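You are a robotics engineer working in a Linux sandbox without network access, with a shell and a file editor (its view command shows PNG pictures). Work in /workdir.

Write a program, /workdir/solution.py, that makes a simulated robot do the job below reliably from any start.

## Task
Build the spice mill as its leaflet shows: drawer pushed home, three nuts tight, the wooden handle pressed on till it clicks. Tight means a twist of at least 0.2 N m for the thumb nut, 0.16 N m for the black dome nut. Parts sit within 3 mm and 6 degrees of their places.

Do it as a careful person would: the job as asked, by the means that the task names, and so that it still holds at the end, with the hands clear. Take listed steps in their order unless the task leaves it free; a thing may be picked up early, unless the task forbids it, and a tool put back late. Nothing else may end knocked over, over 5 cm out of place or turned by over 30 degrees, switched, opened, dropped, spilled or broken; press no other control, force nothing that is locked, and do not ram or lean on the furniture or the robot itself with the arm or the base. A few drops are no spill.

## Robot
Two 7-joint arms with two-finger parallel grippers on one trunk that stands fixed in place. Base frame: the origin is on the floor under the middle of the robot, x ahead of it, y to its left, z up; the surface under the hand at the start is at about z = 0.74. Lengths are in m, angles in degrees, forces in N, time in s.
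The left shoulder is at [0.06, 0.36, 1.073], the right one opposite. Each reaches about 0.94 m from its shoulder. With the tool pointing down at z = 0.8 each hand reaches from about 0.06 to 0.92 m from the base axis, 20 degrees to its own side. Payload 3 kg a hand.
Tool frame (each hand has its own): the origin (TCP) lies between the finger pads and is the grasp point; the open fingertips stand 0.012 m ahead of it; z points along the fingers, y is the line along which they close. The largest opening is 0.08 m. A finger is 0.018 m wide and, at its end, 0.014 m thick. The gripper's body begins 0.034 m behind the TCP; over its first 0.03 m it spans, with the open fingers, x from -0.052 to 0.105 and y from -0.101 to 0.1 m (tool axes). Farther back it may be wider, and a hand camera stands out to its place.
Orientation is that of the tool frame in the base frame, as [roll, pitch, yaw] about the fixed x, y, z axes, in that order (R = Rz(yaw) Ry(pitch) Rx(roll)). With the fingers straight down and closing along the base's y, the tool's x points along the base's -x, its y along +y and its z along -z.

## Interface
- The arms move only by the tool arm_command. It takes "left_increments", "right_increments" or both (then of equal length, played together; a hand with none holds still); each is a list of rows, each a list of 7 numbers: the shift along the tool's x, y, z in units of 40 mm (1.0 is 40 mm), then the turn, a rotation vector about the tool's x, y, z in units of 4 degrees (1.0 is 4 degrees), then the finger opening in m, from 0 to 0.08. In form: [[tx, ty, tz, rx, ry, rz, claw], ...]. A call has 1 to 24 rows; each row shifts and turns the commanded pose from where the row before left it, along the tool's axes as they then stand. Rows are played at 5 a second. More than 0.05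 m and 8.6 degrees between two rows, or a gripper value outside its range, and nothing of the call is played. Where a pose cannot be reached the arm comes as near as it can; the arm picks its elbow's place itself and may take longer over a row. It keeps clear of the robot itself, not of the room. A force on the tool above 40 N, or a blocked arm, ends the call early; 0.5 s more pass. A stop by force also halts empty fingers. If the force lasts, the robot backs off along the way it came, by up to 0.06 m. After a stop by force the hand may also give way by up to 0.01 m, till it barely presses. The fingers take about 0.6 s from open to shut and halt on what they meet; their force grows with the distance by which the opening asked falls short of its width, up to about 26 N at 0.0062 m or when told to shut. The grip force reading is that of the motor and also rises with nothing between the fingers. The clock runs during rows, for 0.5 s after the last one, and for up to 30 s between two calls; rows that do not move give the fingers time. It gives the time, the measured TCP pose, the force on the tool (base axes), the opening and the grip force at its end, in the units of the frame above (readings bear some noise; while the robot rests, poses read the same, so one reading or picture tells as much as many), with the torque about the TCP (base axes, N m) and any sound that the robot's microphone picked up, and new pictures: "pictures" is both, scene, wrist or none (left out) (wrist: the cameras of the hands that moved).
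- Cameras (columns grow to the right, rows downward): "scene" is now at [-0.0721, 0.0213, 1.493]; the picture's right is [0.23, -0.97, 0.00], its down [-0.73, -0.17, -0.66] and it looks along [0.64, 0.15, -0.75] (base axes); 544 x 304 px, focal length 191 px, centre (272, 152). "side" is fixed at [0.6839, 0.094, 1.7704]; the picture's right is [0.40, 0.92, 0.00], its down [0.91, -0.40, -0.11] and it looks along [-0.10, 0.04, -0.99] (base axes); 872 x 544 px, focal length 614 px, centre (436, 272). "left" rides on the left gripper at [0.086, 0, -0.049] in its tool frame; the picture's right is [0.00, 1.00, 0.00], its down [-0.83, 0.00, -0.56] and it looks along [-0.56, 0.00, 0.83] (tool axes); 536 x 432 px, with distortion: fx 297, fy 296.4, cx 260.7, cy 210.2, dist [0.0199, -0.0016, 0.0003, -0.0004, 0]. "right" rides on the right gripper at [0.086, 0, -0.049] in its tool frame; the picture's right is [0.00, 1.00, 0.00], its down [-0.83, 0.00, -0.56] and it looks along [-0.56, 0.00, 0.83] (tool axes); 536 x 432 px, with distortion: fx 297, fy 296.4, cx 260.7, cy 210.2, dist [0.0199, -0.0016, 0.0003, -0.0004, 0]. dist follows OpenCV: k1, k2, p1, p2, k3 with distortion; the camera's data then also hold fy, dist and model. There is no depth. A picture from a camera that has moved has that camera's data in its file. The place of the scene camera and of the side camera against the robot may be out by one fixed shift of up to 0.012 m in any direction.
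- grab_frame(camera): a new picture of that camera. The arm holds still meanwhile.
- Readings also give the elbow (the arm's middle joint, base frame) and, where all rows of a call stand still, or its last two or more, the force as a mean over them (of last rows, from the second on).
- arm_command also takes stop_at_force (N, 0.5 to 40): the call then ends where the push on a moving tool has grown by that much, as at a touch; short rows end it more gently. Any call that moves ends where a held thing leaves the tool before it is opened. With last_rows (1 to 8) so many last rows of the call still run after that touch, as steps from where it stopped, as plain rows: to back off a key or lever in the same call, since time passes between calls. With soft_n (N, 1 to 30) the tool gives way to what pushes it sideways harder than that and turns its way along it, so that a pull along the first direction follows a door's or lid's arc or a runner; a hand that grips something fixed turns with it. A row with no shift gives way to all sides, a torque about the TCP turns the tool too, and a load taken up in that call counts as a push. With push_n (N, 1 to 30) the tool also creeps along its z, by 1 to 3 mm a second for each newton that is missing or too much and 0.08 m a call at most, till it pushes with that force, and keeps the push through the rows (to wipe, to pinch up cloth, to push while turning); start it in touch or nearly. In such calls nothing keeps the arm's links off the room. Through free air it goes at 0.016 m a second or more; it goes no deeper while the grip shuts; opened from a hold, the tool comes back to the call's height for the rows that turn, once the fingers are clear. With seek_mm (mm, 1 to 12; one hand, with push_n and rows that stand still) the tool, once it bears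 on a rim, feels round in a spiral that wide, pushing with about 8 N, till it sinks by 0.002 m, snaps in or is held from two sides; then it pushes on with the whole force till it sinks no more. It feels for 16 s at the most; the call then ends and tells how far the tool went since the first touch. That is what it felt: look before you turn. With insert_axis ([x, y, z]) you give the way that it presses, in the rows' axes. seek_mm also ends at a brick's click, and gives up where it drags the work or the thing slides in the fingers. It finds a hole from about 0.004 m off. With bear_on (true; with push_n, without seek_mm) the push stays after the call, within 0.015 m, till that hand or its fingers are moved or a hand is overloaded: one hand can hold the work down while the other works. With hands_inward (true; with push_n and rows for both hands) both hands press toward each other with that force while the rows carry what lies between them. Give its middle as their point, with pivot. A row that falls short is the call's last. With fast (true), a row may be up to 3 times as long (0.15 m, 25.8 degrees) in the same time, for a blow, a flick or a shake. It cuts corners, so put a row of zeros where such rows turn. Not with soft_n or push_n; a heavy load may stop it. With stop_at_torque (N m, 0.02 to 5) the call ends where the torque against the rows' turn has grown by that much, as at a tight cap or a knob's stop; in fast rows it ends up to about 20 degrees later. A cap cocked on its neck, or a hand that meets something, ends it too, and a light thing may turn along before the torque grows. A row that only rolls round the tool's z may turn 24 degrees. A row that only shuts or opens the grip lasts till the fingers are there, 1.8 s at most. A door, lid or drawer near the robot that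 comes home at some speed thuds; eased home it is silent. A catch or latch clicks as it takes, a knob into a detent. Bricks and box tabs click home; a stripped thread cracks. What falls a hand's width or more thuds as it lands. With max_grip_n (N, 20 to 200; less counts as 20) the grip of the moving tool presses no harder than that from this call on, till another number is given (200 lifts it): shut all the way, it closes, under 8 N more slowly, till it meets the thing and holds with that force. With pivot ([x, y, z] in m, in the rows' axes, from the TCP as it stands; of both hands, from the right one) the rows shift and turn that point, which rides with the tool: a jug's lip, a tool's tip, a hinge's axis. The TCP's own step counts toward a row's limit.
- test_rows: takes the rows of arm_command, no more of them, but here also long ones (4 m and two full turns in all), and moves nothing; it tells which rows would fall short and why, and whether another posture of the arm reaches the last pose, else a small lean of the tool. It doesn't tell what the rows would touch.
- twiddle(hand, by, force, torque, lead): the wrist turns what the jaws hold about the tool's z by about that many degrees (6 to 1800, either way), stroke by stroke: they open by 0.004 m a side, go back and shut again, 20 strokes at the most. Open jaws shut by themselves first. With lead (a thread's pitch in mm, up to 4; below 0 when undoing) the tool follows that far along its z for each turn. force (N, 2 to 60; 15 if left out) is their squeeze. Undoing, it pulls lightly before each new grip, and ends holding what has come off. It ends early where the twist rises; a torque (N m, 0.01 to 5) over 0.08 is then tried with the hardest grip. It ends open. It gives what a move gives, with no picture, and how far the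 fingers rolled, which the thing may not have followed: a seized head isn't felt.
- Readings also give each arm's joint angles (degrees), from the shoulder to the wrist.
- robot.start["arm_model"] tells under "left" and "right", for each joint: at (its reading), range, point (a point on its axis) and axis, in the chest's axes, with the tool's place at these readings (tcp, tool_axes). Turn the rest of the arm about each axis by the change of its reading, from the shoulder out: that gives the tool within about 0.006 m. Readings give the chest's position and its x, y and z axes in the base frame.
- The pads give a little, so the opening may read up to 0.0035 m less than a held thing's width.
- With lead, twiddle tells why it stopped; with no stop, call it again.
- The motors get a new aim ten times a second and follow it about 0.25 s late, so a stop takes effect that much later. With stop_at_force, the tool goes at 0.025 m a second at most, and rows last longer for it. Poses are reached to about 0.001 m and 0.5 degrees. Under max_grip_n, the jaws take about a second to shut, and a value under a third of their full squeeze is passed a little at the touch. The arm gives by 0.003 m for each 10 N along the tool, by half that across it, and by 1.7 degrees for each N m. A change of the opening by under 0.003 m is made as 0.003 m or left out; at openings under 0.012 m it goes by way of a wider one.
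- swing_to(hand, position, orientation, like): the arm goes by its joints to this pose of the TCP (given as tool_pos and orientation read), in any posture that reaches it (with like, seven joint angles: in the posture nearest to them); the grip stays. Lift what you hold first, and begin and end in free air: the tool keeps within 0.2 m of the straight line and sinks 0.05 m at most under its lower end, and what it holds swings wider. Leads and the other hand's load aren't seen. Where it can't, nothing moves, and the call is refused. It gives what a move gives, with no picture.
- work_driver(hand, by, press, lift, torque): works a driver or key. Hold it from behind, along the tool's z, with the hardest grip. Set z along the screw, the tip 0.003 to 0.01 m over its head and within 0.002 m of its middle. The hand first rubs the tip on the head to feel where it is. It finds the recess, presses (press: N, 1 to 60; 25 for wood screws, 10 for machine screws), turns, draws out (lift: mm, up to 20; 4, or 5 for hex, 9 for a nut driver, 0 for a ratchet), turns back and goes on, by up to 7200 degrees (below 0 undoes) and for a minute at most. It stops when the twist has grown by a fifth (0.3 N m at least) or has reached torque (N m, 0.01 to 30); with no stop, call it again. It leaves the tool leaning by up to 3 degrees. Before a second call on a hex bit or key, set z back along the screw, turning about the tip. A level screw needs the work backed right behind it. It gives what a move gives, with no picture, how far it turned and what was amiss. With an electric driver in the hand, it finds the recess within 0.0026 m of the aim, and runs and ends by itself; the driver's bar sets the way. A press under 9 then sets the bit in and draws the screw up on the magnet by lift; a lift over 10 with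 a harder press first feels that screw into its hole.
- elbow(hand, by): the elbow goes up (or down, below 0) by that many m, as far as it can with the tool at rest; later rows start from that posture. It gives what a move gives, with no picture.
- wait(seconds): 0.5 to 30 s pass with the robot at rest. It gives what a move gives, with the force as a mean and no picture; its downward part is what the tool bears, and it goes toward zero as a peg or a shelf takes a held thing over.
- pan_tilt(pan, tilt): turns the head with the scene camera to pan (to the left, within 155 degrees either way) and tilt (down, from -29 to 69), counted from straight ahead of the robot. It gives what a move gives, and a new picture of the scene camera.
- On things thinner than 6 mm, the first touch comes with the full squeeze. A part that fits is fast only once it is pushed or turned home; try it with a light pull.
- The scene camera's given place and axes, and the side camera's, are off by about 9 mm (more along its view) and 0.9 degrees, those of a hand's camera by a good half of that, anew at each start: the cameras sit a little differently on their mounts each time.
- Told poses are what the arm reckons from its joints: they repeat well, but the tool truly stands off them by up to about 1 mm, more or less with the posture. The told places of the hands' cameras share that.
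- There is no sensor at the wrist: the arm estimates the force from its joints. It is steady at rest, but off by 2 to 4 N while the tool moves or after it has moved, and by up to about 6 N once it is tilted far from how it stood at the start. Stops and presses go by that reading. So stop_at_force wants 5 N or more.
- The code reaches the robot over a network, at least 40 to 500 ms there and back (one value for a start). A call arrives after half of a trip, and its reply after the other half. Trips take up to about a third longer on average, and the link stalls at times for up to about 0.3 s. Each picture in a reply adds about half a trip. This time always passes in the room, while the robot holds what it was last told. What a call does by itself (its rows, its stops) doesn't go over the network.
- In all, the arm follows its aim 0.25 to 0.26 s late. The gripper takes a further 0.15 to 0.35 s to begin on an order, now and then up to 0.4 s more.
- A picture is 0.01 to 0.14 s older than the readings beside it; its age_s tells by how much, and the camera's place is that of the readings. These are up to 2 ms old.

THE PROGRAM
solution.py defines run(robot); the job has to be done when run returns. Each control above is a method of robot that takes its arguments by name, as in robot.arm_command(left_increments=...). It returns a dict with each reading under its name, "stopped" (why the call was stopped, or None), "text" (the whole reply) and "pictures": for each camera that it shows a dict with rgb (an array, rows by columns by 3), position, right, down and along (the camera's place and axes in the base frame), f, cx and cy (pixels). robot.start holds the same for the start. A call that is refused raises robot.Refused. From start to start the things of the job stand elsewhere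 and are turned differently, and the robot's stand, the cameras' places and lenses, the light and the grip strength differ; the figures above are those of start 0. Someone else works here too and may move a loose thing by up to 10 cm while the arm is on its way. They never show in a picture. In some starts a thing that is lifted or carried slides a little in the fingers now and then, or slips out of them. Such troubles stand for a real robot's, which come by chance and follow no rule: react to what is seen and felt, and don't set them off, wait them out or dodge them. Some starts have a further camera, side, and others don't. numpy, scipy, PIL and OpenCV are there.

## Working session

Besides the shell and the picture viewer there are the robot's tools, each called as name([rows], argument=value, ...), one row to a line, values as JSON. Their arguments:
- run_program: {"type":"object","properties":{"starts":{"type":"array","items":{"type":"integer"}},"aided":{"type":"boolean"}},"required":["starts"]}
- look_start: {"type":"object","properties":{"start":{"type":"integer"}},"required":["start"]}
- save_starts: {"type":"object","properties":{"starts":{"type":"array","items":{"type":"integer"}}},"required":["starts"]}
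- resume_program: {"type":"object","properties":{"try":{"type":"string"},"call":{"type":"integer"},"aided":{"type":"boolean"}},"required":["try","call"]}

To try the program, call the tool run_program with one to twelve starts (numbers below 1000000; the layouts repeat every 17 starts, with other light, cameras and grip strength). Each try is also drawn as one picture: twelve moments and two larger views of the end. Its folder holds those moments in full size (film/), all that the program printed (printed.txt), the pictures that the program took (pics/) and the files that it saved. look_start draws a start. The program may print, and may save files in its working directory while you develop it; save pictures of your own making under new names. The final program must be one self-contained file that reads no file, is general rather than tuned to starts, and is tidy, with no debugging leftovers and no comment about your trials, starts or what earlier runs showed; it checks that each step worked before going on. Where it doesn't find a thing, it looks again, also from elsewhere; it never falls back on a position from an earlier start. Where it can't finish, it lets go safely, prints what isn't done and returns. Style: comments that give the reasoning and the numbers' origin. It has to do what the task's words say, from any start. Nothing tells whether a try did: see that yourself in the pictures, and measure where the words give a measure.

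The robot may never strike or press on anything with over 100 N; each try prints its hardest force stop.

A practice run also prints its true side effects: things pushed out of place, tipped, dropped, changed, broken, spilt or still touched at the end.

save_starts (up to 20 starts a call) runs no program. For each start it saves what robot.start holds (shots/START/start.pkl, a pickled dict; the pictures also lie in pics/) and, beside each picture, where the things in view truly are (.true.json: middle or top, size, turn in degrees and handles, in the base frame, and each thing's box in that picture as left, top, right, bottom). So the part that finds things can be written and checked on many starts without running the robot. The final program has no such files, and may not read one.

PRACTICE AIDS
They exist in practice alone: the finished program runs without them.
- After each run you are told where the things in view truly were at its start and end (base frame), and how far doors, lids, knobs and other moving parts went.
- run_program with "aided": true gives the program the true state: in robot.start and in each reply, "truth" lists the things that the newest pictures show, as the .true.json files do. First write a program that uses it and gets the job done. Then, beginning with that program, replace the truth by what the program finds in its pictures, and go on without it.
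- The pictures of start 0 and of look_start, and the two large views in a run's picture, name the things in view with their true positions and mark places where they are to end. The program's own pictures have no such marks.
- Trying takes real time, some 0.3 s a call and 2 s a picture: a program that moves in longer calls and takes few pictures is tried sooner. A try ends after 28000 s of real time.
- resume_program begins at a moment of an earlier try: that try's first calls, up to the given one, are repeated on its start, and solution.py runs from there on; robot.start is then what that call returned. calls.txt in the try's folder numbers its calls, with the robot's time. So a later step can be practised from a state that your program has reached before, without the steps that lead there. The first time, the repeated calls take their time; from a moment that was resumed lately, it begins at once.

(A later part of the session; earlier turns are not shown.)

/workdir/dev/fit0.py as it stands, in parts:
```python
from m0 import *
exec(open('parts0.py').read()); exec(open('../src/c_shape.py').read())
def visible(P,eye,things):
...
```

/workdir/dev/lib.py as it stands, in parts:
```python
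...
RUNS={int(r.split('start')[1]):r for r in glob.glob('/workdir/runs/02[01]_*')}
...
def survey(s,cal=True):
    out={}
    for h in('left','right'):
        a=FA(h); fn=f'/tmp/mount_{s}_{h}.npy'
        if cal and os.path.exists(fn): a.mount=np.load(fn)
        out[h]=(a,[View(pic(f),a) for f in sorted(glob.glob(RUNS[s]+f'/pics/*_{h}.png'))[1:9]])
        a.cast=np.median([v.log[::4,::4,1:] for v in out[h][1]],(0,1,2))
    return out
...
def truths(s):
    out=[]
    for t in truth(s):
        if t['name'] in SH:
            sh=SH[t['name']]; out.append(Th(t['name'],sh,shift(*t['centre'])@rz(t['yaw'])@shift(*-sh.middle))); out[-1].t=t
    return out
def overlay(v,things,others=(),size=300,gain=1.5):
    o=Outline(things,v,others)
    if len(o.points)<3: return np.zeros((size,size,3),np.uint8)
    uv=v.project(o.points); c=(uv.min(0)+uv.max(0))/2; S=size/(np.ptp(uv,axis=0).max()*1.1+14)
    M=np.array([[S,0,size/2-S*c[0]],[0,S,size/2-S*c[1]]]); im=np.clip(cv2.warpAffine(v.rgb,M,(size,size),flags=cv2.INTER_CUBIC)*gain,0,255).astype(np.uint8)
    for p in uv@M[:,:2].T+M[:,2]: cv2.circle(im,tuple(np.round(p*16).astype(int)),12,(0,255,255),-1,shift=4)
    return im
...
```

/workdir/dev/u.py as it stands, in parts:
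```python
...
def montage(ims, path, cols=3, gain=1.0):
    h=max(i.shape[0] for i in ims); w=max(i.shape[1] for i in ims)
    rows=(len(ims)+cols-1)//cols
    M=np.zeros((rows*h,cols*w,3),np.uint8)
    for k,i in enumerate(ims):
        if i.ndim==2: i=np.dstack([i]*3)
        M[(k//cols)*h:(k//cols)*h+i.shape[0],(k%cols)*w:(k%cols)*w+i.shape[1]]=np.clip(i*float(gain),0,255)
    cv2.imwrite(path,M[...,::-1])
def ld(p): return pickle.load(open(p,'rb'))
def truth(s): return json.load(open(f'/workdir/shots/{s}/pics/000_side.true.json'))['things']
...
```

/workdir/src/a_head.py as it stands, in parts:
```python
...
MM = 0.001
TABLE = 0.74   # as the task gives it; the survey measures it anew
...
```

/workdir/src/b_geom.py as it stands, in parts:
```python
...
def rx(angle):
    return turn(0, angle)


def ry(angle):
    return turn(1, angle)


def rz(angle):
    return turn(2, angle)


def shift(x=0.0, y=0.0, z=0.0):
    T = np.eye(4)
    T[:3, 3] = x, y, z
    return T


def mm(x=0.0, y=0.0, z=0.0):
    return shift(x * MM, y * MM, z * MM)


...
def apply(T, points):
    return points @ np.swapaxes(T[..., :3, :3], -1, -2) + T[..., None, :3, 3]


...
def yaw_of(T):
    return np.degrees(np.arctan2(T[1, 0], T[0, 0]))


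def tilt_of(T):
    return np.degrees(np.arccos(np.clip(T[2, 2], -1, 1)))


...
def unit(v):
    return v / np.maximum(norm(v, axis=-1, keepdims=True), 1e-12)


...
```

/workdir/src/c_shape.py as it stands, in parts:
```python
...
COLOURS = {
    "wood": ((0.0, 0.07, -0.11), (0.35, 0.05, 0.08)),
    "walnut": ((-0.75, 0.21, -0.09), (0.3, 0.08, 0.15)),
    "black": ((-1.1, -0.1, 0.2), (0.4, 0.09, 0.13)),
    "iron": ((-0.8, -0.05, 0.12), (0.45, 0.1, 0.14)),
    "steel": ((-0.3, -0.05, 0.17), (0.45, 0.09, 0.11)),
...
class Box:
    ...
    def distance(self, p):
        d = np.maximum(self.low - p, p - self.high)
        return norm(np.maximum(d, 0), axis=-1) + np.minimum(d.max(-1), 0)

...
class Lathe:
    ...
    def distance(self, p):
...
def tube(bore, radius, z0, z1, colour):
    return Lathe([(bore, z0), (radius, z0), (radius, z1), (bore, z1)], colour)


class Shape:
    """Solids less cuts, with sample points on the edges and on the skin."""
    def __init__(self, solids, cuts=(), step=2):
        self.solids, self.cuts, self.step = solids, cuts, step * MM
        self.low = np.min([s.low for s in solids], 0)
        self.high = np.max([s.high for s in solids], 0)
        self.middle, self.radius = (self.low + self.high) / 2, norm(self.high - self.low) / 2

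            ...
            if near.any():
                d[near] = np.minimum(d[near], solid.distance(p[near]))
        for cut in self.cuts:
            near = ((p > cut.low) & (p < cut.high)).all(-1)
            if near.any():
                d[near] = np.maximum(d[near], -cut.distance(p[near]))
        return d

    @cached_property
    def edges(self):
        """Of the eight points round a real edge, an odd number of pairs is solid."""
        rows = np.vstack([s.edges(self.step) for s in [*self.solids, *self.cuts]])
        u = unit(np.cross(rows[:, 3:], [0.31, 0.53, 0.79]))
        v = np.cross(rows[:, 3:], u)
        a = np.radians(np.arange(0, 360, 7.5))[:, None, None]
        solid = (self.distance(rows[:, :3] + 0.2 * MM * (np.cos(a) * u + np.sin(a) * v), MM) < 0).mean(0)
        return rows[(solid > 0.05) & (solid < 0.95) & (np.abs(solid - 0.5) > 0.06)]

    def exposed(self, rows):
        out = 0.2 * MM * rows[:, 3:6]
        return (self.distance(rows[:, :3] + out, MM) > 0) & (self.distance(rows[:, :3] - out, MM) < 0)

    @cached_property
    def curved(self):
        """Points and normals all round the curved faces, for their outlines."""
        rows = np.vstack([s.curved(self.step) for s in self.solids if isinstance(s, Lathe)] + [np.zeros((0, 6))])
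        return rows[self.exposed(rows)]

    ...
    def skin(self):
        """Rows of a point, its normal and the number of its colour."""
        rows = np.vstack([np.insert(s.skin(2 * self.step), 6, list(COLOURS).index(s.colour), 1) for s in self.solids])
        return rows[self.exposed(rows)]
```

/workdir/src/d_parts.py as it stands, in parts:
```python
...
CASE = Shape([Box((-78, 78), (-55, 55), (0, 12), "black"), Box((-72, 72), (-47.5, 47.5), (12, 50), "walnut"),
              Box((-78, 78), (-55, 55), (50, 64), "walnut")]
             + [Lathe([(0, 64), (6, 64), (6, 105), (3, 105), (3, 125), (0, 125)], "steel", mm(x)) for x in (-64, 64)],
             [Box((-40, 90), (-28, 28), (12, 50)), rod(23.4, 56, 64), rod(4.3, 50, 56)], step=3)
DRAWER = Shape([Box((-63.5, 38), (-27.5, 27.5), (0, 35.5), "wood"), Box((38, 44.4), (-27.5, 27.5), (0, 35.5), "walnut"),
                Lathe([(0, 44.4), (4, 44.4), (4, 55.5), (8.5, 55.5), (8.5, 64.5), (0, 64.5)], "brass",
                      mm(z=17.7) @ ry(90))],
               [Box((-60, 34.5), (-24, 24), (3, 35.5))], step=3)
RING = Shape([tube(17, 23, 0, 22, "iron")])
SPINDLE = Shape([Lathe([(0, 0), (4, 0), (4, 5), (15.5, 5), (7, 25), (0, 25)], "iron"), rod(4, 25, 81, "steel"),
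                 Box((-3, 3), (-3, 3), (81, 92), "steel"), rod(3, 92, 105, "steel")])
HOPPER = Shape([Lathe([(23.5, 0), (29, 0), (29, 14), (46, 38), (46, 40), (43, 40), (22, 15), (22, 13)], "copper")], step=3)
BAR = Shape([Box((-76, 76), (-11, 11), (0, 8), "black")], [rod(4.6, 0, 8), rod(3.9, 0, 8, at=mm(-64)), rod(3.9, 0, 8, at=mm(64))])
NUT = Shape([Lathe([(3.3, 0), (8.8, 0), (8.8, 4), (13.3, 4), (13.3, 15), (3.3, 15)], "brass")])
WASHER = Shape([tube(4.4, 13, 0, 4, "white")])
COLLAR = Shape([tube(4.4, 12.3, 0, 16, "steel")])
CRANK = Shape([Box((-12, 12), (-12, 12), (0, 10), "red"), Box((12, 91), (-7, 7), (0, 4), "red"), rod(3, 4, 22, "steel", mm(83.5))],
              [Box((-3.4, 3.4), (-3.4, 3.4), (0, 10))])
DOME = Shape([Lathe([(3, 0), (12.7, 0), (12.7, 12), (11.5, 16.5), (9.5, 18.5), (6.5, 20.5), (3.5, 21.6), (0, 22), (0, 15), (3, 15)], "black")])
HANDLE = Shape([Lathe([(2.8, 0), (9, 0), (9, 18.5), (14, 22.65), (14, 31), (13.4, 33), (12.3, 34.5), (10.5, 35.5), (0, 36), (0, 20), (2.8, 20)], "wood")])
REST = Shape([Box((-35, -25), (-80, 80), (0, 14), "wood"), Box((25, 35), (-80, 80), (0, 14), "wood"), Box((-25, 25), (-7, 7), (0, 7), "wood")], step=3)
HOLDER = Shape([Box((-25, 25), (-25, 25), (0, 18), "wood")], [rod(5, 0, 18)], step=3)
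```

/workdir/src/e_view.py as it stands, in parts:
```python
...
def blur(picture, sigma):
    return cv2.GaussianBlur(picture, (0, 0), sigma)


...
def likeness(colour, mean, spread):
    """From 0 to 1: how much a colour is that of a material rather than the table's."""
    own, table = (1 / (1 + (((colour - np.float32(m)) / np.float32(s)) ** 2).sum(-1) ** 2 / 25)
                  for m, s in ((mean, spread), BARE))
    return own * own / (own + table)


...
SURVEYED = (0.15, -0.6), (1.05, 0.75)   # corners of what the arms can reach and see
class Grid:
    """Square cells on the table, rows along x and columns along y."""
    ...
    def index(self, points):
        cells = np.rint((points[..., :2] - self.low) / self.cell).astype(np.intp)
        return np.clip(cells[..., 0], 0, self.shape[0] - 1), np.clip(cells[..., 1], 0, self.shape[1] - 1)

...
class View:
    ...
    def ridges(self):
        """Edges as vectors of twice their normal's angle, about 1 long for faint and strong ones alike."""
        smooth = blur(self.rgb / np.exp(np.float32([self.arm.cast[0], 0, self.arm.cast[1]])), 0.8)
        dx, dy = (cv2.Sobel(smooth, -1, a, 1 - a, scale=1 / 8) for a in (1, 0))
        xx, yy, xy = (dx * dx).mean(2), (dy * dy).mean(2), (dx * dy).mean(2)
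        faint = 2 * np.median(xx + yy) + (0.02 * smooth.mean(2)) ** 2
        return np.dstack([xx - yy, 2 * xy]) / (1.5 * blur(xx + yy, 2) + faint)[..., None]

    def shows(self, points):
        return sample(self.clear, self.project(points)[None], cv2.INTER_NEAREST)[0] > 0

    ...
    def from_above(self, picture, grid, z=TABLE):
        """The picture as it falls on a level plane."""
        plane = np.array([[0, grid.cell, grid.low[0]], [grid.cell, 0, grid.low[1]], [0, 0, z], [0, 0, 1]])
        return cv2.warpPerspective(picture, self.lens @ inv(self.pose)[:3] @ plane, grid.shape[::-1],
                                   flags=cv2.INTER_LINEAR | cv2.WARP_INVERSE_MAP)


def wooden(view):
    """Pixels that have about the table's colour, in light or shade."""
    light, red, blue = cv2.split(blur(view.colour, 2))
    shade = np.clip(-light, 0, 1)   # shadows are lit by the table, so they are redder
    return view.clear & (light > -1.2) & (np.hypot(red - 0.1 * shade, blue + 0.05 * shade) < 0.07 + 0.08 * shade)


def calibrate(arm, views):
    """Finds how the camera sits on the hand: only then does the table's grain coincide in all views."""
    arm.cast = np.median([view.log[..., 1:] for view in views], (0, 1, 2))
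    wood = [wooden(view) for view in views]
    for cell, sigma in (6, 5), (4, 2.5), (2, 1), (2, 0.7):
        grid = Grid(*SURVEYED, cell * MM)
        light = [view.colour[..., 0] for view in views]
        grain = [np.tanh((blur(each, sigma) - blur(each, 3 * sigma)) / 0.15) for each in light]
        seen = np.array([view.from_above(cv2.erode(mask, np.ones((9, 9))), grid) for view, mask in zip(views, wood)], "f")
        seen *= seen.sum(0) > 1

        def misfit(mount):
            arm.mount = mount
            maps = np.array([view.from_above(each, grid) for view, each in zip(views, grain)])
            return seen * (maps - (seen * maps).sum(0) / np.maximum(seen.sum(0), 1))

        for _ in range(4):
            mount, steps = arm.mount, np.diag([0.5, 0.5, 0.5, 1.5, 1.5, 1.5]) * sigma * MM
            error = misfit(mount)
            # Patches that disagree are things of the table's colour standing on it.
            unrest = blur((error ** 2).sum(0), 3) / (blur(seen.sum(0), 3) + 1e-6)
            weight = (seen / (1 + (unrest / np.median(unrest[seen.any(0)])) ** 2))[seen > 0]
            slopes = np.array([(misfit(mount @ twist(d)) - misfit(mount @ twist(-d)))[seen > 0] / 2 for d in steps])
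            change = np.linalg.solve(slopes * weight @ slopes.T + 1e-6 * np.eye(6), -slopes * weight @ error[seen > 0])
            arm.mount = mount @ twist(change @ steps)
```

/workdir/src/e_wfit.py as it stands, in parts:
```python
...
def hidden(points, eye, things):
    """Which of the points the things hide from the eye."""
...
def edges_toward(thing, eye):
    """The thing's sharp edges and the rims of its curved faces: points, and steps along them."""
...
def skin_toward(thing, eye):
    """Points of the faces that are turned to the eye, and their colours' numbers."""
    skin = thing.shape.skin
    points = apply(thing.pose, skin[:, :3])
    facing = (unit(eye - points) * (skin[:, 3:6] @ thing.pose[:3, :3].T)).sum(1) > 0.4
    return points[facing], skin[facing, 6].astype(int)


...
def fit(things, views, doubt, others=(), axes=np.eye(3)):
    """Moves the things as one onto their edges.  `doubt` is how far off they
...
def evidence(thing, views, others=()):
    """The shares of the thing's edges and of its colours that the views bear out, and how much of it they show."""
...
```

View /workdir/pics/a.png

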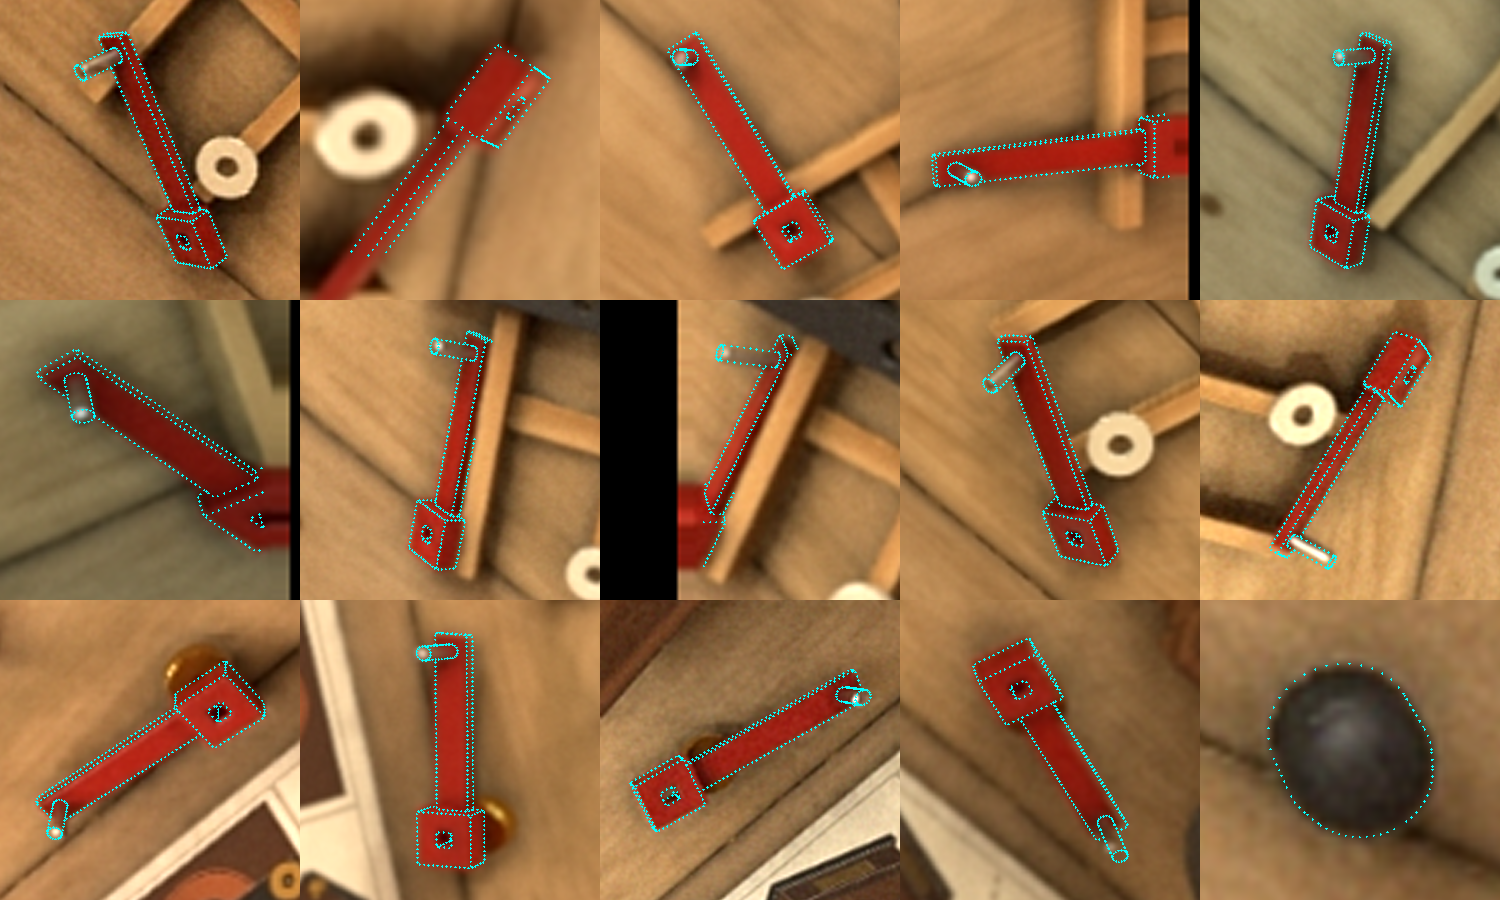

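```bash
cd /workdir
cat >> src/d_parts.py <<'E'


def lying(shape, height, roll=0.0, pitch=0.0):
    """The pose of a shape that is rolled and pitched, with its middle so many mm above the table."""
    return mm(z=height) @ ry(pitch) @ rx(roll) @ shift(*-shape.middle)


class Kind:
    """`period` is the turn after which a part looks the same (0 if it is round), `rests` are the ways it may
    lie about, and `doubt` is how far it may be from the nearest of them, in mm and degrees."""

    def __init__(self, name, shape, period, rests=(np.eye(4),), doubt=(2, 2, 0.5, 0, 0, 3), count=1):
        self.name, self.shape, self.period, self.rests, self.doubt, self.count = name, shape, period, rests, doubt, count


class Thing:
    def __init__(self, kind, pose):
        self.kind, self.name, self.shape, self.pose = kind, kind.name, kind.shape, pose

    @property
    def middle(self):
        return apply(self.pose, self.shape.middle[None])[0]


ON_RAILS = np.eye(4), mm(z=14)
KINDS = {kind.name: kind for kind in (
    Kind("case", CASE, 180),
    Kind("hopper", HOPPER, 0),
    Kind("drawer", DRAWER, 360),
    Kind("bar", BAR, 180, ON_RAILS),
    Kind("crank", CRANK, 360, [lying(CRANK, *way) for way in (
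        (11,), (26,), (21, 0, 11), (15, 38), (15, -38), (22, 38, -8), (22, -38, -8))], (2, 2, 3, 8, 6, 4)),
    Kind("washer", WASHER, 0, ON_RAILS),
    Kind("ring", RING, 0),
    Kind("nut", NUT, 0, count=2),
    Kind("spindle", SPINDLE, 0),
    Kind("dome", DOME, 0),
    Kind("collar", COLLAR, 0),
    Kind("rest", REST, 180),
    Kind("holder", HOLDER, 90),
    Kind("handle", HANDLE, 0, [lying(HANDLE, 12.7, 0, 77.55)], (2, 2, 0.5, 0, 0, 8)),
)}
E
cat > src/e_xfind.py <<'E'
# ---------------------------------------------------------------------------
# Finding.  The views are laid over each other on level planes; a thing's edges
# and colours coincide only on the plane at their own height.
# ---------------------------------------------------------------------------

class Finder:
    LEVEL, WAYS, RIM = 4 * MM, 8, 52   # between planes; edge directions; cells round the grid

    def __init__(self, views, low, high):
        self.views, self.grid = views, Grid(low, high, 2 * MM)
        self.marks, self.layer, self.count = (lru_cache(None)(f) for f in (self.marks, self.layer, self.count))

    def marks(self, view, feature):
        """Where a view shows a material, or an edge whose normal has a certain direction on the table."""
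        if feature in COLOURS:
            marks = likeness(view.colour, *COLOURS[feature])
        else:
            angle = 2 * np.radians(yaw_of(view.pose) - feature * 180 / self.WAYS)
            marks = np.clip(view.ridges @ np.float32([np.cos(angle), np.sin(angle)]), 0, 1)
        return (255 * marks * view.clear).astype(np.uint8)

    def total(self, pictures, level):
        return sum(view.from_above(picture, self.grid, TABLE + level * self.LEVEL).astype(np.float32)
                   for view, picture in zip(self.views, pictures))

    def count(self, level):
        return self.total([view.clear for view in self.views], level) + 0.5

    def layer(self, level, feature):
        mean = self.total([self.marks(view, feature) for view in self.views], level) / self.count(level)
        return np.pad(mean.astype(np.uint16), self.RIM)

    def agreement(self, points, features):
        """For each cell, the mean of the features at these points round it."""
        rows, columns = self.grid.shape
        total = np.zeros(self.grid.shape, np.uint16)
        cells = np.rint(points / [self.grid.cell, self.grid.cell, self.LEVEL]).astype(int) + [self.RIM, self.RIM, 0]
        for (i, j, level), feature in zip(cells, features):
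            total += self.layer(level, feature)[i:i + rows, j:j + columns]
        return total.astype(np.float32) / (255 * len(points))

    def guesses(self, kind, rest, taken, number):
        """The likeliest poses of a kind in one way of lying."""
        thing, eye = Thing(kind, rest), np.array([0, 0, 5.0])
        centre = thing.middle * [1, 1, 0]
        edges, (skin, colours) = edges_toward(thing, eye), skin_toward(thing, eye)
        edges = edges[(np.abs(unit(edges[:, 3:])[:, 2]) < 0.5) & ~hidden(edges[:, :3], eye, [thing])]
        seen = ~hidden(skin, eye, [thing])
        pick = np.random.default_rng(0).permutation
        edges, skin = pick(edges)[:64], pick(np.c_[skin, colours][seen])[:40]
        period = kind.period if kind.period and tilt_of(rest) < 1 else 360 if 1 < tilt_of(rest) < 179 else 1
        best, best_yaw = np.zeros(self.grid.shape, np.float32), np.zeros(self.grid.shape, np.float32)
        for yaw in np.arange(0, period, np.degrees(4 * MM / kind.shape.radius)):
            T = rz(yaw) @ shift(*-centre)
            ways = np.rint((np.degrees(np.arctan2(edges[:, 4], edges[:, 3])) + yaw + 90) * self.WAYS / 180)
            merit = (self.agreement(apply(T, edges[:, :3]), ways.astype(int) % self.WAYS)
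                     * self.agreement(apply(T, skin[:, :3]), [list(COLOURS)[int(n)] for n in skin[:, 3]]))
            best_yaw[merit > best] = yaw
            best = np.maximum(best, merit)
        for _ in range(4 * number):
            i, j = np.unravel_index(np.argmax(best), best.shape)
            thing = Thing(kind, shift(*self.grid.points(i, j)) @ rz(best_yaw[i, j]) @ shift(*-centre) @ rest)
            if number and best[i, j] > 0 and not any(overlap(thing, other) for other in taken):
                number -= 1
                yield best[i, j], thing
            cv2.circle(best, (int(j), int(i)), 7, 0, -1)

    def find(self, kind, taken):
        """The best candidate that is none of the things taken, and how well the views bear it out."""
        guesses = [guess for rest in kind.rests for guess in self.guesses(kind, rest, taken, 5)]
        found = []
        for _, thing in sorted(guesses, key=lambda guess: -guess[0])[:4 + len(kind.rests)]:
            views = nearest_views(self.views, thing)
            fit([thing], views, kind.doubt, taken)
            if not any(overlap(thing, other) for other in taken):
                found.append((evidence(thing, views, taken), _, thing))
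        return sorted(found, key=lambda each: -each[0][0]*each[0][1])


def overlap(a, b):
    """Whether two things cannot both be where they are thought to be."""
    if norm(a.middle - b.middle) > a.shape.radius + b.shape.radius:
        return False
    small, large = sorted((a, b), key=lambda thing: thing.shape.radius)
    points = apply(inv(large.pose) @ small.pose, small.shape.skin[:, :3])
    return (large.shape.distance(points, MM) < -1.5 * MM).mean() > 0.05 or norm(a.middle - b.middle) < 8 * MM


def nearest_views(views, thing, number=5):
    views = [view for view in views if view.shows(thing.middle[None])[0]]
    return sorted(views, key=lambda view: norm(view.eye - thing.middle))[:number]
E
cd dev; cat >> lib.py <<'E'
NM={'case':'mill case','drawer':'mill drawer','ring':'grinding ring','spindle':'mill spindle','hopper':'copper hopper','bar':'bridge bar','washer':'nylon washer','collar':'steel collar','crank':'red crank','nut':'thumb nut','dome':'black dome nut','handle':'wooden crank handle','rest':'mill parts rest','holder':'spindle holder'}
def off(s,t):
    d=[norm(np.array(x['centre'])-t.middle)*1e3 for x in truth(s) if x['name']==NM[t.name]]; return min(d) if d else -1
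E
cat > v7.py <<'E'
exec(open('lib.py').read())
res={}
for s in sorted(RUNS):
    V=[v for a,vs in survey(s).values() for v in vs]; t0=time.time(); F=Finder(V,(.22,-.35),(1.,.7)); taken=[]
    for k in KINDS.values():
        for n in range(k.count):
            f=F.find(k,taken); t=f[0][2]; taken.append(t); d=off(s,t)
            oth=[x for x in f if (off(s,x[2]) if d>=0 else norm(x[2].middle-t.middle)*1e3)>8]
            res.setdefault(k.name+str(n),[]).append(f'{f[0][0][0]*f[0][0][1]*100:2.0f}/{(oth[0][0][0]*oth[0][0][1]*100 if oth else 0):2.0f}'+('!' if d>3 else ' '))
    print(s,round(time.time()-t0),end='; '); pickle.dump([(t.name,t.pose) for t in taken],open(f'/tmp/found{s}.pkl','wb'))
print()
for k,r in res.items(): print(f'{k:9}',' '.join(r))
E
python v7.py
```

```text
0 14; 2 14; 3 14; 7 16; 9 14; 10 13; 11 13; 14 14; 15 13; 16 13; 
case0     41/18  42/14  40/20  40/16  44/21  38/16  36/17  44/18  48/20  43/15 
hopper0   57/10  43/16  46/12  48/13  52/10  45/11  49/11  55/16  52/13  53/13 
drawer0   43/25  45/30  42/28  37/25  45/30  36/25  39/27  45/36  41/33  22/22 
bar0      61/41  61/40  57/40  54/37  58/42  60/39  62/39  64/41  56/38  59/37 
crank0    41/22  55/33  49/26  55/25  43/25  46/25  57/35  55/29  54/32  52/37 
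washer0   78/31  75/30  78/30  70/27  80/29  85/29  80/31  74/31  87/31  83/27 
ring0     45/14  43/12  45/12  48/13  36/11  34/10  45/ 9  48/11  47/10  46/11 
nut0      60/14  63/19  53/19  56/14  52/22  58/17  53/19  58/15  47/15  61/16 
nut1      57/14  59/19  29/19  54/14  44/22  52/17  37/19  56/16  19/19! 16/16!
spindle0  33/14  18/18! 27/19  28/19  26/13  18/18! 17/17! 31/ 8  18/18! 27/18 
dome0     70/13  60/26  63/17  65/19  58/12  56/15  73/17  61/13  63/17  63/ 7 
collar0   23/19  27/23  48/17  16/16! 33/20  25/22  44/26  35/22  62/27  48/21 
rest0     21/21! 35/26  37/28  36/27  34/28  39/31  35/27  37/28  34/27  29/23 
holder0   57/28  52/22  51/18  49/20  56/24  48/24  53/27  59/25  59/23  55/27 
handle0   31/17  25/22  34/19  44/20  30/10  21/19  30/20  24/13  31/16  35/25 
```

```bash
cd /workdir/dev; cat > v8.py <<'E'
exec(open('lib.py').read())
ims=[]; np.set_printoptions(precision=2,suppress=True,linewidth=150)
for s,name in ((2,'spindle'),(10,'spindle'),(11,'spindle'),(15,'spindle'),(7,'collar'),(2,'collar'),(10,'handle'),(2,'handle'),(16,'drawer'),(0,'rest')):
    V=[v for a,vs in survey(s).values() for v in vs]; T=[Thing(KINDS[n],p) for n,p in ld(f'/tmp/found{s}.pkl')]
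    f=[t for t in T if t.name==name][0]; oth=[o for o in T if o is not f]
    t=f if off(s,f)<3 else Thing(KINDS[name],[x for x in truths(s) if x.name==NM[name]][0].pose)
    for x in ([t] if t is f else [t,f]):
        vs=nearest_views(V,x); print(s,name,x is t,x.middle,np.array(evidence(x,vs,oth)),len(vs))
        for v in (vs[0],vs[-1]): ims.append(overlay(v,[x],oth,size=200))
montage(ims,'../pics/a.png',8)
E
python v8.py
```

```text
2 spindle True [0.56 0.48 0.79] [   0.43    0.62 2271.24] 4
2 spindle False [ 0.73 -0.34  0.79] [   0.31    0.58 1593.73] 3
10 spindle True [0.62 0.5  0.79] [   0.32    0.7  1653.05] 3
10 spindle False [ 0.68 -0.34  0.79] [   0.35    0.52 2048.41] 3
11 spindle True [0.53 0.58 0.79] [  0.37   0.65 477.93] 1
11 spindle False [ 0.68 -0.34  0.79] [   0.34    0.55 1895.04] 3
15 spindle True [0.51 0.43 0.79] [   0.37    0.62 1559.94] 3
15 spindle False [0.85 0.69 0.79] [  0.27   0.69 326.51] 1
7 collar True [0.76 0.5  0.75] [  0.17   0.67 385.35] 3
7 collar False [0.92 0.4  0.75] [  0.22   0.76 336.18] 3
2 collar True [0.74 0.5  0.75] [  0.44   0.62 449.6 ] 3
10 handle True [0.48 0.34 0.75] [   0.29    0.72 1038.76] 5
2 handle True [0.65 0.24 0.75] [   0.56    0.46 1041.18] 5
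16 drawer True [ 0.48 -0.09  0.76] [   0.58    0.39 4282.25] 5
0 rest True [ 0.7  -0.14  0.75] [   0.66    0.65 3831.74] 5
0 rest False [ 0.73 -0.14  0.75] [   0.46    0.45 3986.42] 5
```

View /workdir/pics/a.png

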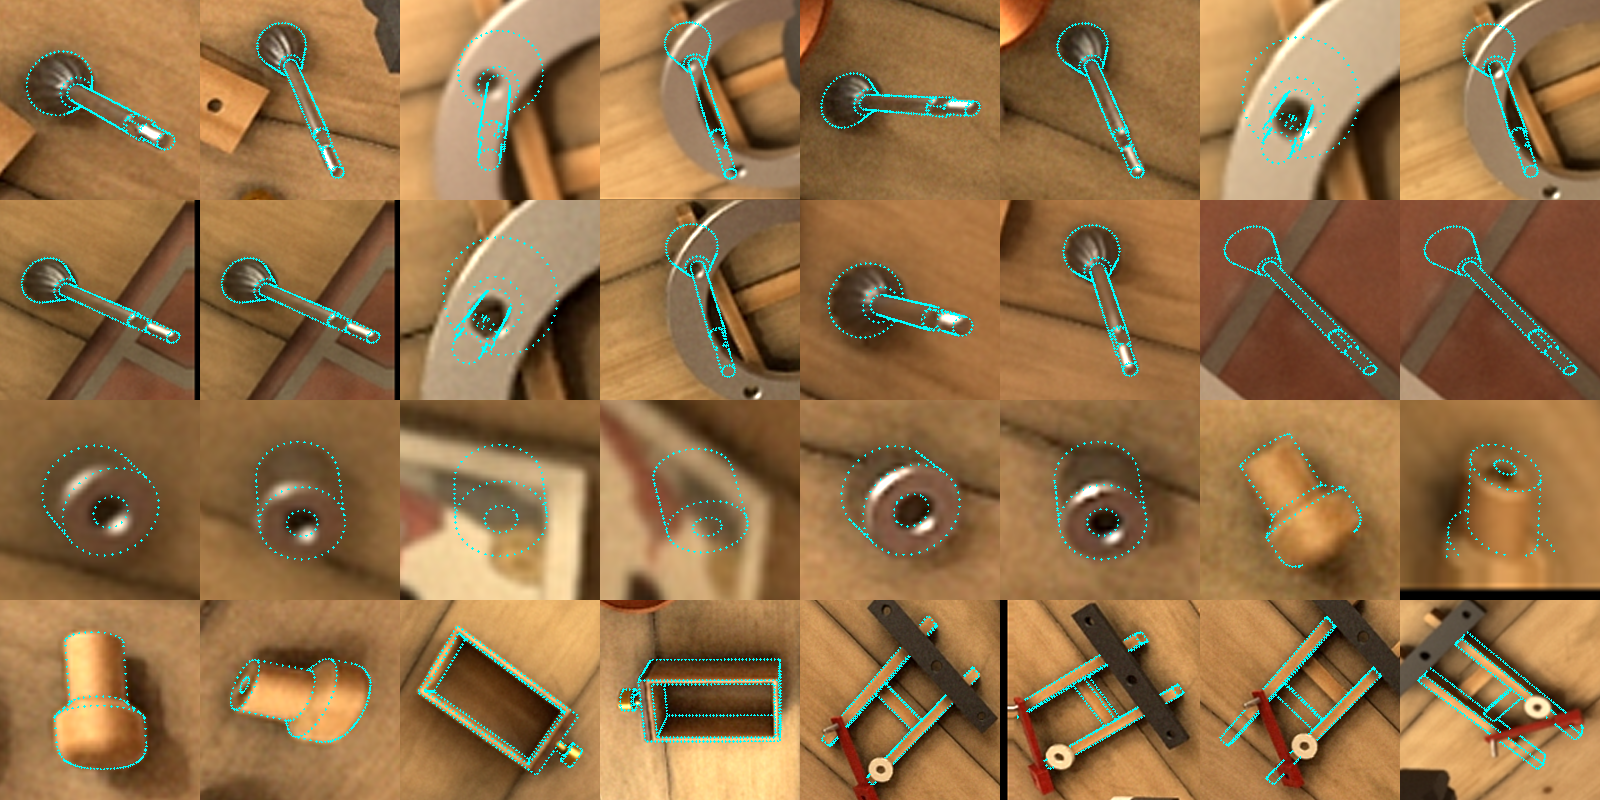

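```bash
cd /workdir; python - <<'E'
s=open('src/e_view.py').read()
old=s[s.index('        smooth = blur(self.rgb / np.exp'):s.index('    def shows(')]
new='''        r, g, b = cv2.split(blur(self.rgb, 0.8) / np.exp(np.float32([self.arm.cast[0], 0, self.arm.cast[1]])))
        light, xx, yy, xy = (r + g + b) / 3, 0, 0, 0
        # Grain and shadows change the brightness alone, so a change of colour counts for more.
        for channel, least in (light, 0.015), (r - g, 0.004), (b - g, 0.006):
            dx, dy = (cv2.Sobel(channel, -1, a, 1 - a, scale=1 / 8) for a in (1, 0))
            noise = 2 * np.median(dx * dx + dy * dy) + (least * light) ** 2
            xx, yy, xy = xx + dx * dx / noise, yy + dy * dy / noise, xy + dx * dy / noise
        return np.dstack([xx - yy, 2 * xy]) / (1.5 * blur(xx + yy, 2) + 3)[..., None]

'''
s=s.replace(old,new)
open('src/e_view.py','w').write(s)
E
cd dev; cat > v9.py <<'E'
exec(open('lib.py').read())
ims=[]
G=Grid(*SURVEYED,.002)
for s in (11,7):
    V=[v for a,vs in survey(s).values() for v in vs]
    n=sum(v.from_above(v.clear,G) for v in V); w=sum(v.from_above(wooden(v).astype('u1'),G) for v in V)
    rgb=sum(v.from_above(v.rgb*v.clear[...,None],G) for v in V)/np.maximum(n,1)[...,None]
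    im=cv2.applyColorMap((np.minimum(n,6)*42).astype('u1'),cv2.COLORMAP_JET)[...,::-1]
    ims+=[x[::-1,::-1] for x in (rgb*1.4,im*.6+rgb*.6,255*w/np.maximum(n,1))]
ims=[cv2.resize(np.float32(i),(536,358),interpolation=cv2.INTER_AREA) for i in ims]
for s,k in((7,2),(10,2),(10,13)):
    V=[v for a,vs in survey(s).values() for v in vs]; ims.append(norm(V[k].ridges,axis=2)*220)
montage(ims,'../pics/a.png',3)
E
python v9.py
```

```text
(no output)
```

View /workdir/pics/a.png

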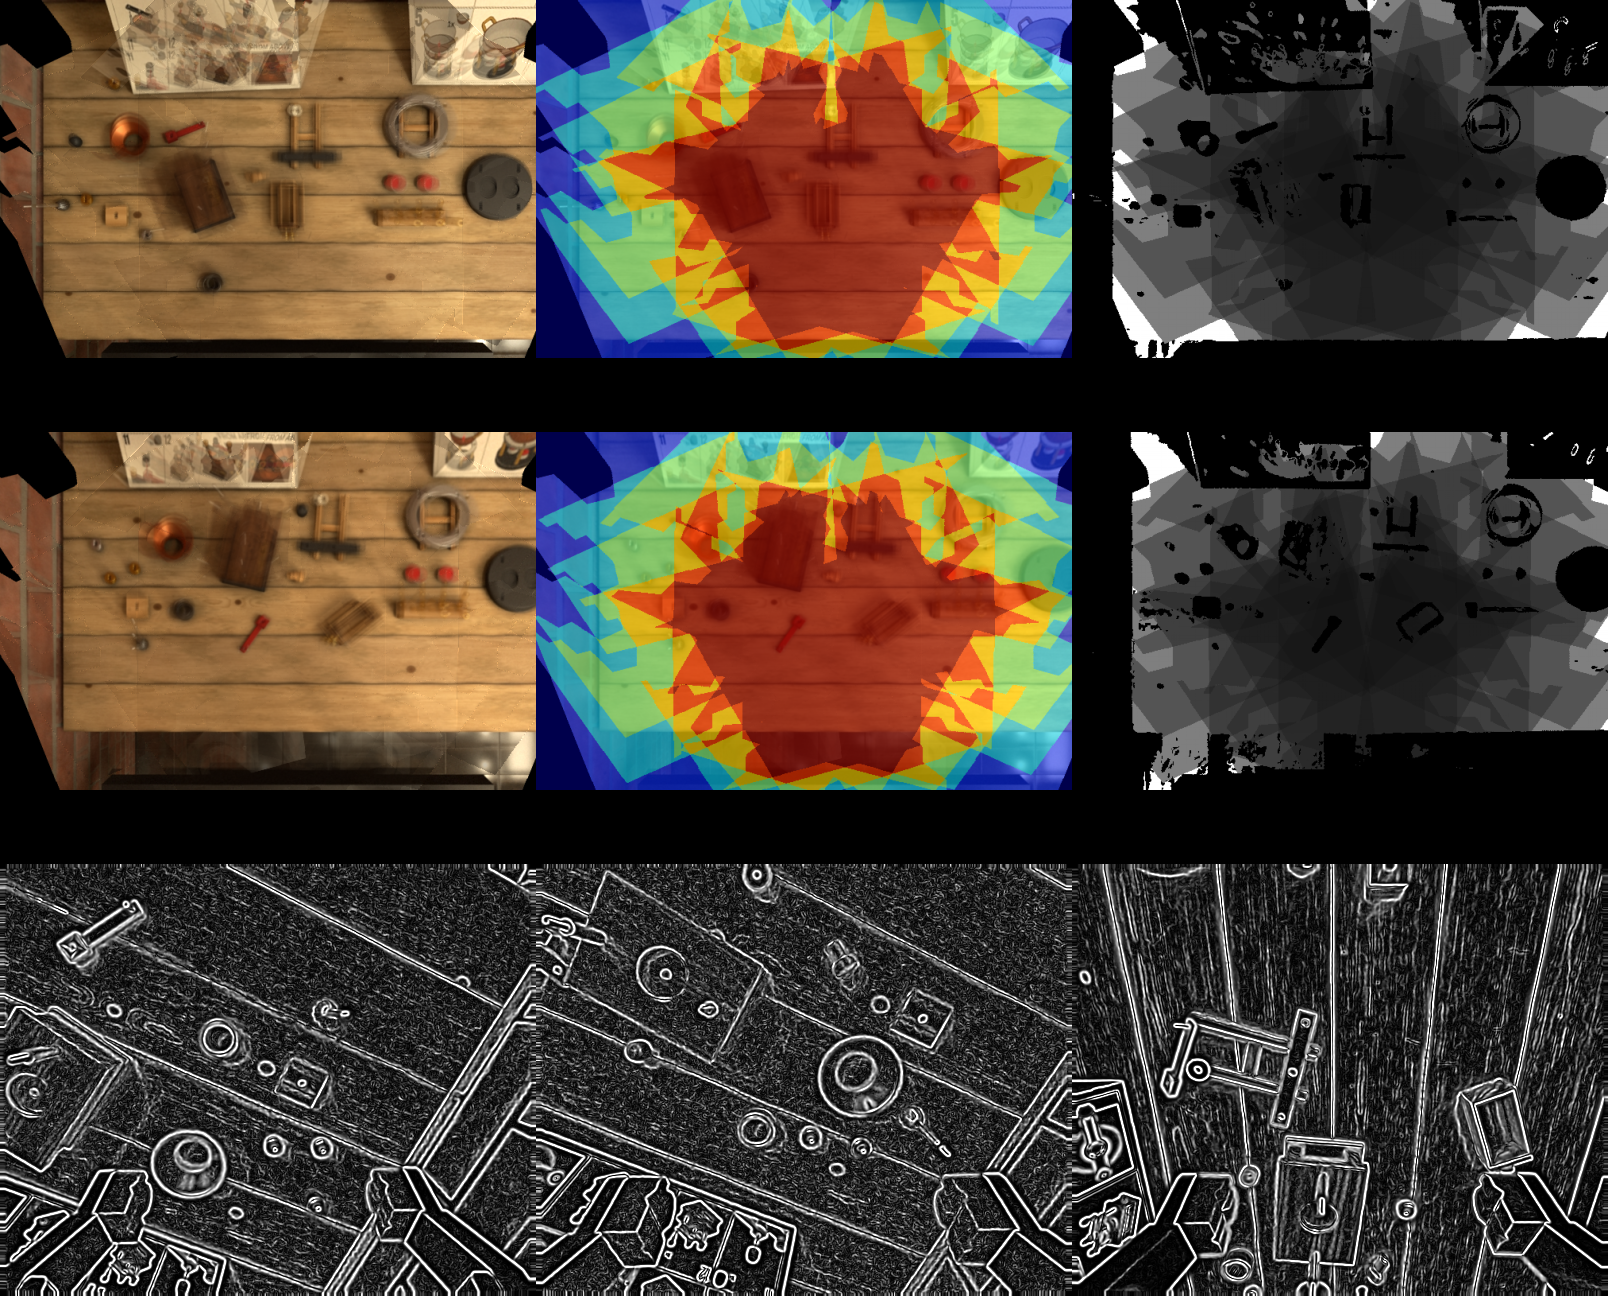

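```bash
cd /workdir; python - <<'E'
s=open('src/e_view.py').read()
s=s.replace("cv2.split(blur(self.rgb, 0.8) / np.exp","cv2.split(self.rgb / np.exp")
s=s.replace("light, xx, yy, xy = (r + g + b) / 3, 0, 0, 0","light, xx, yy, xy = blur((r + g + b) / 3, 0.9), 0, 0, 0")
s=s.replace("(r - g, 0.004), (b - g, 0.006)","(blur(r - g, 1.3), 0.003), (blur(b - g, 1.3), 0.005)")
old=s[s.index('def wooden(view)'):s.index('def calibrate')]
s=s.replace(old,'')
s=s.replace('''    @cached_property
    def ridges(self):''','''    @cached_property
    def bare(self):
        """Pixels that have about the table's colour, in light or shade."""
        light, red, blue = cv2.split(blur(self.colour, 2))
        shade = np.clip(-light, 0, 1)   # shadows are lit by the table, so they are redder
        return self.clear & (light > -1.2) & (np.hypot(red - 0.1 * shade, blue + 0.05 * shade) < 0.07 + 0.08 * shade)

    @cached_property
    def ridges(self):''')
s=s.replace("    wood = [wooden(view) for view in views]\n","").replace("cv2.erode(mask, np.ones((9, 9))), grid) for view, mask in zip(views, wood)]","cv2.erode(view.bare, np.ones((9, 9))), grid) for view in views]")
open('src/e_view.py','w').write(s)

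s=open('src/c_shape.py').read()
s=s.replace('''        self.low = np.min([s.low for s in solids], 0)''','''        self.matt = [s for s in solids if s.colour]   # a mirror has no colour, and its edges do not show
        self.low = np.min([s.low for s in solids], 0)''')
s=s.replace("for s in [*self.solids, *self.cuts]]","for s in [*self.matt, *self.cuts]]").replace("for s in self.solids if isinstance(s, Lathe)]","for s in self.matt if isinstance(s, Lathe)]")
s=s.replace("list(COLOURS).index(s.colour), 1) for s in self.solids])","[*COLOURS, None].index(s.colour), 1) for s in self.solids])")
open('src/c_shape.py','w').write(s)
s=open('src/d_parts.py').read()
s=s.replace('COLLAR = Shape([tube(4.4, 12.3, 0, 16, "steel")])','COLLAR = Shape([tube(4.4, 12.3, 0, 15.5, None), tube(4.4, 12.3, 15.5, 16, "steel")])')
open('src/d_parts.py','w').write(s)
s=open('src/e_wfit.py').read()
s=s.replace(".sum(1) > 0.4\n    return points",".sum(1) > 0.4\n    facing &= skin[:, 6] < len(COLOURS)\n    return points")
open('src/e_wfit.py','w').write(s)

s=open('src/e_xfind.py').read()
s=s.replace('''        if feature in COLOURS:
''','''        if feature == "bare":
            marks = view.bare
        elif feature in COLOURS:
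''').replace("Where a view shows a material, or","Where a view shows bare table, a material, or").replace("(255 * marks * view.clear)","(255.0 * marks * view.clear)")
s=s.replace('''        period = kind.period if''','''        around = pick(np.mgrid[-0.1:0.1:4 * MM, -0.1:0.1:4 * MM].reshape(2, -1).T) + centre[:2]
        gap = norm(around[:, None] - apply(rest, kind.shape.skin[:, :3])[:, :2], axis=2).min(1)
        around = np.pad(around[(gap > 6 * MM) & (gap < 12 * MM)][:32], ((0, 0), (0, 1)))
        period = kind.period if''')
s=s.replace('''        best, best_yaw = np.zeros(self.grid.shape, np.float32), np.zeros(self.grid.shape, np.float32)
''','''        best, best_yaw, best_clear = np.zeros((3, *self.grid.shape), np.float32)
''')
s=s.replace('''            merit = (self.agreement(apply(T, edges''','''            # A part has bare table round it; what looks like it on the leaflet or the wall has not.
            clear = np.minimum(self.agreement(apply(T, around), ["bare"] * len(around)) / 0.6, 1) ** 2
            merit = (clear * self.agreement(apply(T, edges''')
s=s.replace('''            best_yaw[merit > best] = yaw
            best = np.maximum(best, merit)
''','''            better = merit > best
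            best[better], best_yaw[better], best_clear[better] = merit[better], yaw, clear[better]
''')
s=s.replace("not any(overlap(thing, other) for other in taken):\n                number -= 1\n                yield best[i, j], thing","not any(overlap(thing, other, 4 * MM) for other in taken):\n                number -= 1\n                yield best[i, j], best_clear[i, j], thing")
s=s.replace("for _, thing in sorted(guesses","for _, clear, thing in sorted(guesses").replace("found.append((evidence(thing, views, taken), _, thing))","e=evidence(thing, views, taken); found.append(((e[0]*clear,e[1],e[2]), _, thing))")
s=s.replace("def overlap(a, b):","def overlap(a, b, depth=2 * MM):").replace("(large.shape.distance(points, MM) < -1.5 * MM)","(large.shape.distance(points, MM) < -depth)").replace("1, 52   #","1, 52   #").replace("4 * MM, 8, 52","4 * MM, 8, 56")
open('src/e_xfind.py','w').write(s)
E
cd dev; python v7.py
```

```text
0 17; 2 17; 3 18; 7 17; 9 17; 10 16; 11 15; 14 15; 15 16; 16 17; 
case0     26/13  36/12  25/13  29/17  43/18  32/14  39/16  47/23  47/22  44/18 
hopper0   36/ 6  32/ 7  39/ 7  42/ 5  40/ 4  48/ 6  38/ 5  18/ 7  47/ 4  52/ 0 
drawer0   33/25  30/24  32/24  22/12  46/31  14/14! 24/23  28/28! 30/26  20/20!
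bar0      61/45  64/45  60/45  52/35  63/45  65/40  62/42  62/42  67/44  64/45 
crank0    50/25  57/36  53/31  63/38  34/17  52/30  63/36  57/35  56/49  59/44 
washer0   39/14  69/27  55/30  33/16  76/24  60/14  59/28  46/24  79/28  80/26 
ring0     49/11  49/11  50/10  51/12  43/11  31/10  48/12  41/12  54/15  48/ 9 
nut0      69/12  77/14  65/10  65/ 6  58/13  73/10  65/14  65/16  62/16  75/14 
nut1      67/12  67/14  31/10  63/10  37/13  67/10  27/20  64/16  16/16! 14/14!
spindle0  28/13  26/11  29/10  29/16  26/12  24/12! 29/17  30/14  26/16  25/17 
dome0     59/13  43/17  59/21  57/13  55/ 0  53/ 0  70/19  56/16  59/22  64/18 
collar0   38/11! 35/14  58/16  32/12! 41/10  41/18  60/15  48/30  70/45  64/12 
rest0     18/18! 32/22  36/22  35/22  34/19  37/22  34/23  34/21  34/26  30/22 
holder0   50/22  53/20  28/17  31/16  59/22  42/15  51/23  61/22  57/21  58/22 
handle0   33/14  28/15  40/18  47/21  35/14  38/15  41/15  36/15  35/14  42/27 
```

```bash
cd /workdir/dev; sed -i "s/^for s,name in .*/for s,name in ((10,'drawer'),(14,'drawer'),(16,'drawer'),(0,'collar'),(7,'collar'),(10,'spindle'),(0,'rest')):/; s/for v in (vs\[0\],vs\[-1\]): ims.append(overlay(v,\[x\],oth,size=200))/for v in (vs[0],vs[-1]): ims.append(overlay(v,[x],oth,size=200))/; s/x.middle,np/x.middle*1e3,round(yaw_of(x.pose)),np/" v8.py; python v8.py
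```

```text
10 drawer True [340.  87. 758.] 112 [   0.55    0.51 4447.21] 5
10 drawer False [395.51  88.63 757.71] 112 [   0.28    0.51 4412.13] 5
14 drawer True [358. -16. 758.] 174 [   0.62    0.67 4242.77] 5
14 drawer False [384.27 -18.61 757.14] -6 [   0.55    0.59 4246.66] 5
16 drawer True [475. -93. 758.] -179 [   0.48    0.33 4293.71] 5
16 drawer False [502.08 -94.68 756.5 ] 0 [   0.53    0.39 4126.58] 5
0 collar True [751. 425. 748.] -64 [  0.28   0.74 267.13] 3
0 collar False [747.86 422.58 747.98] 0 [  0.49   0.78 268.05] 3
7 collar True [758. 500. 748.] 30 [  0.19   0.72 246.97] 3
7 collar False [756.07 497.11 747.97] 0 [  0.42   0.77 249.2 ] 3
10 spindle True [617. 504. 792.] 145 [   0.35    0.7  1653.05] 3
10 spindle False [615.93 507.06 792.59] 0 [   0.35    0.68 1609.03] 3
0 rest True [ 696. -143.  747.] -91 [   0.64    0.65 3834.35] 5
0 rest False [ 737.99 -143.98  746.49] 89 [   0.41    0.44 4092.51] 5
```

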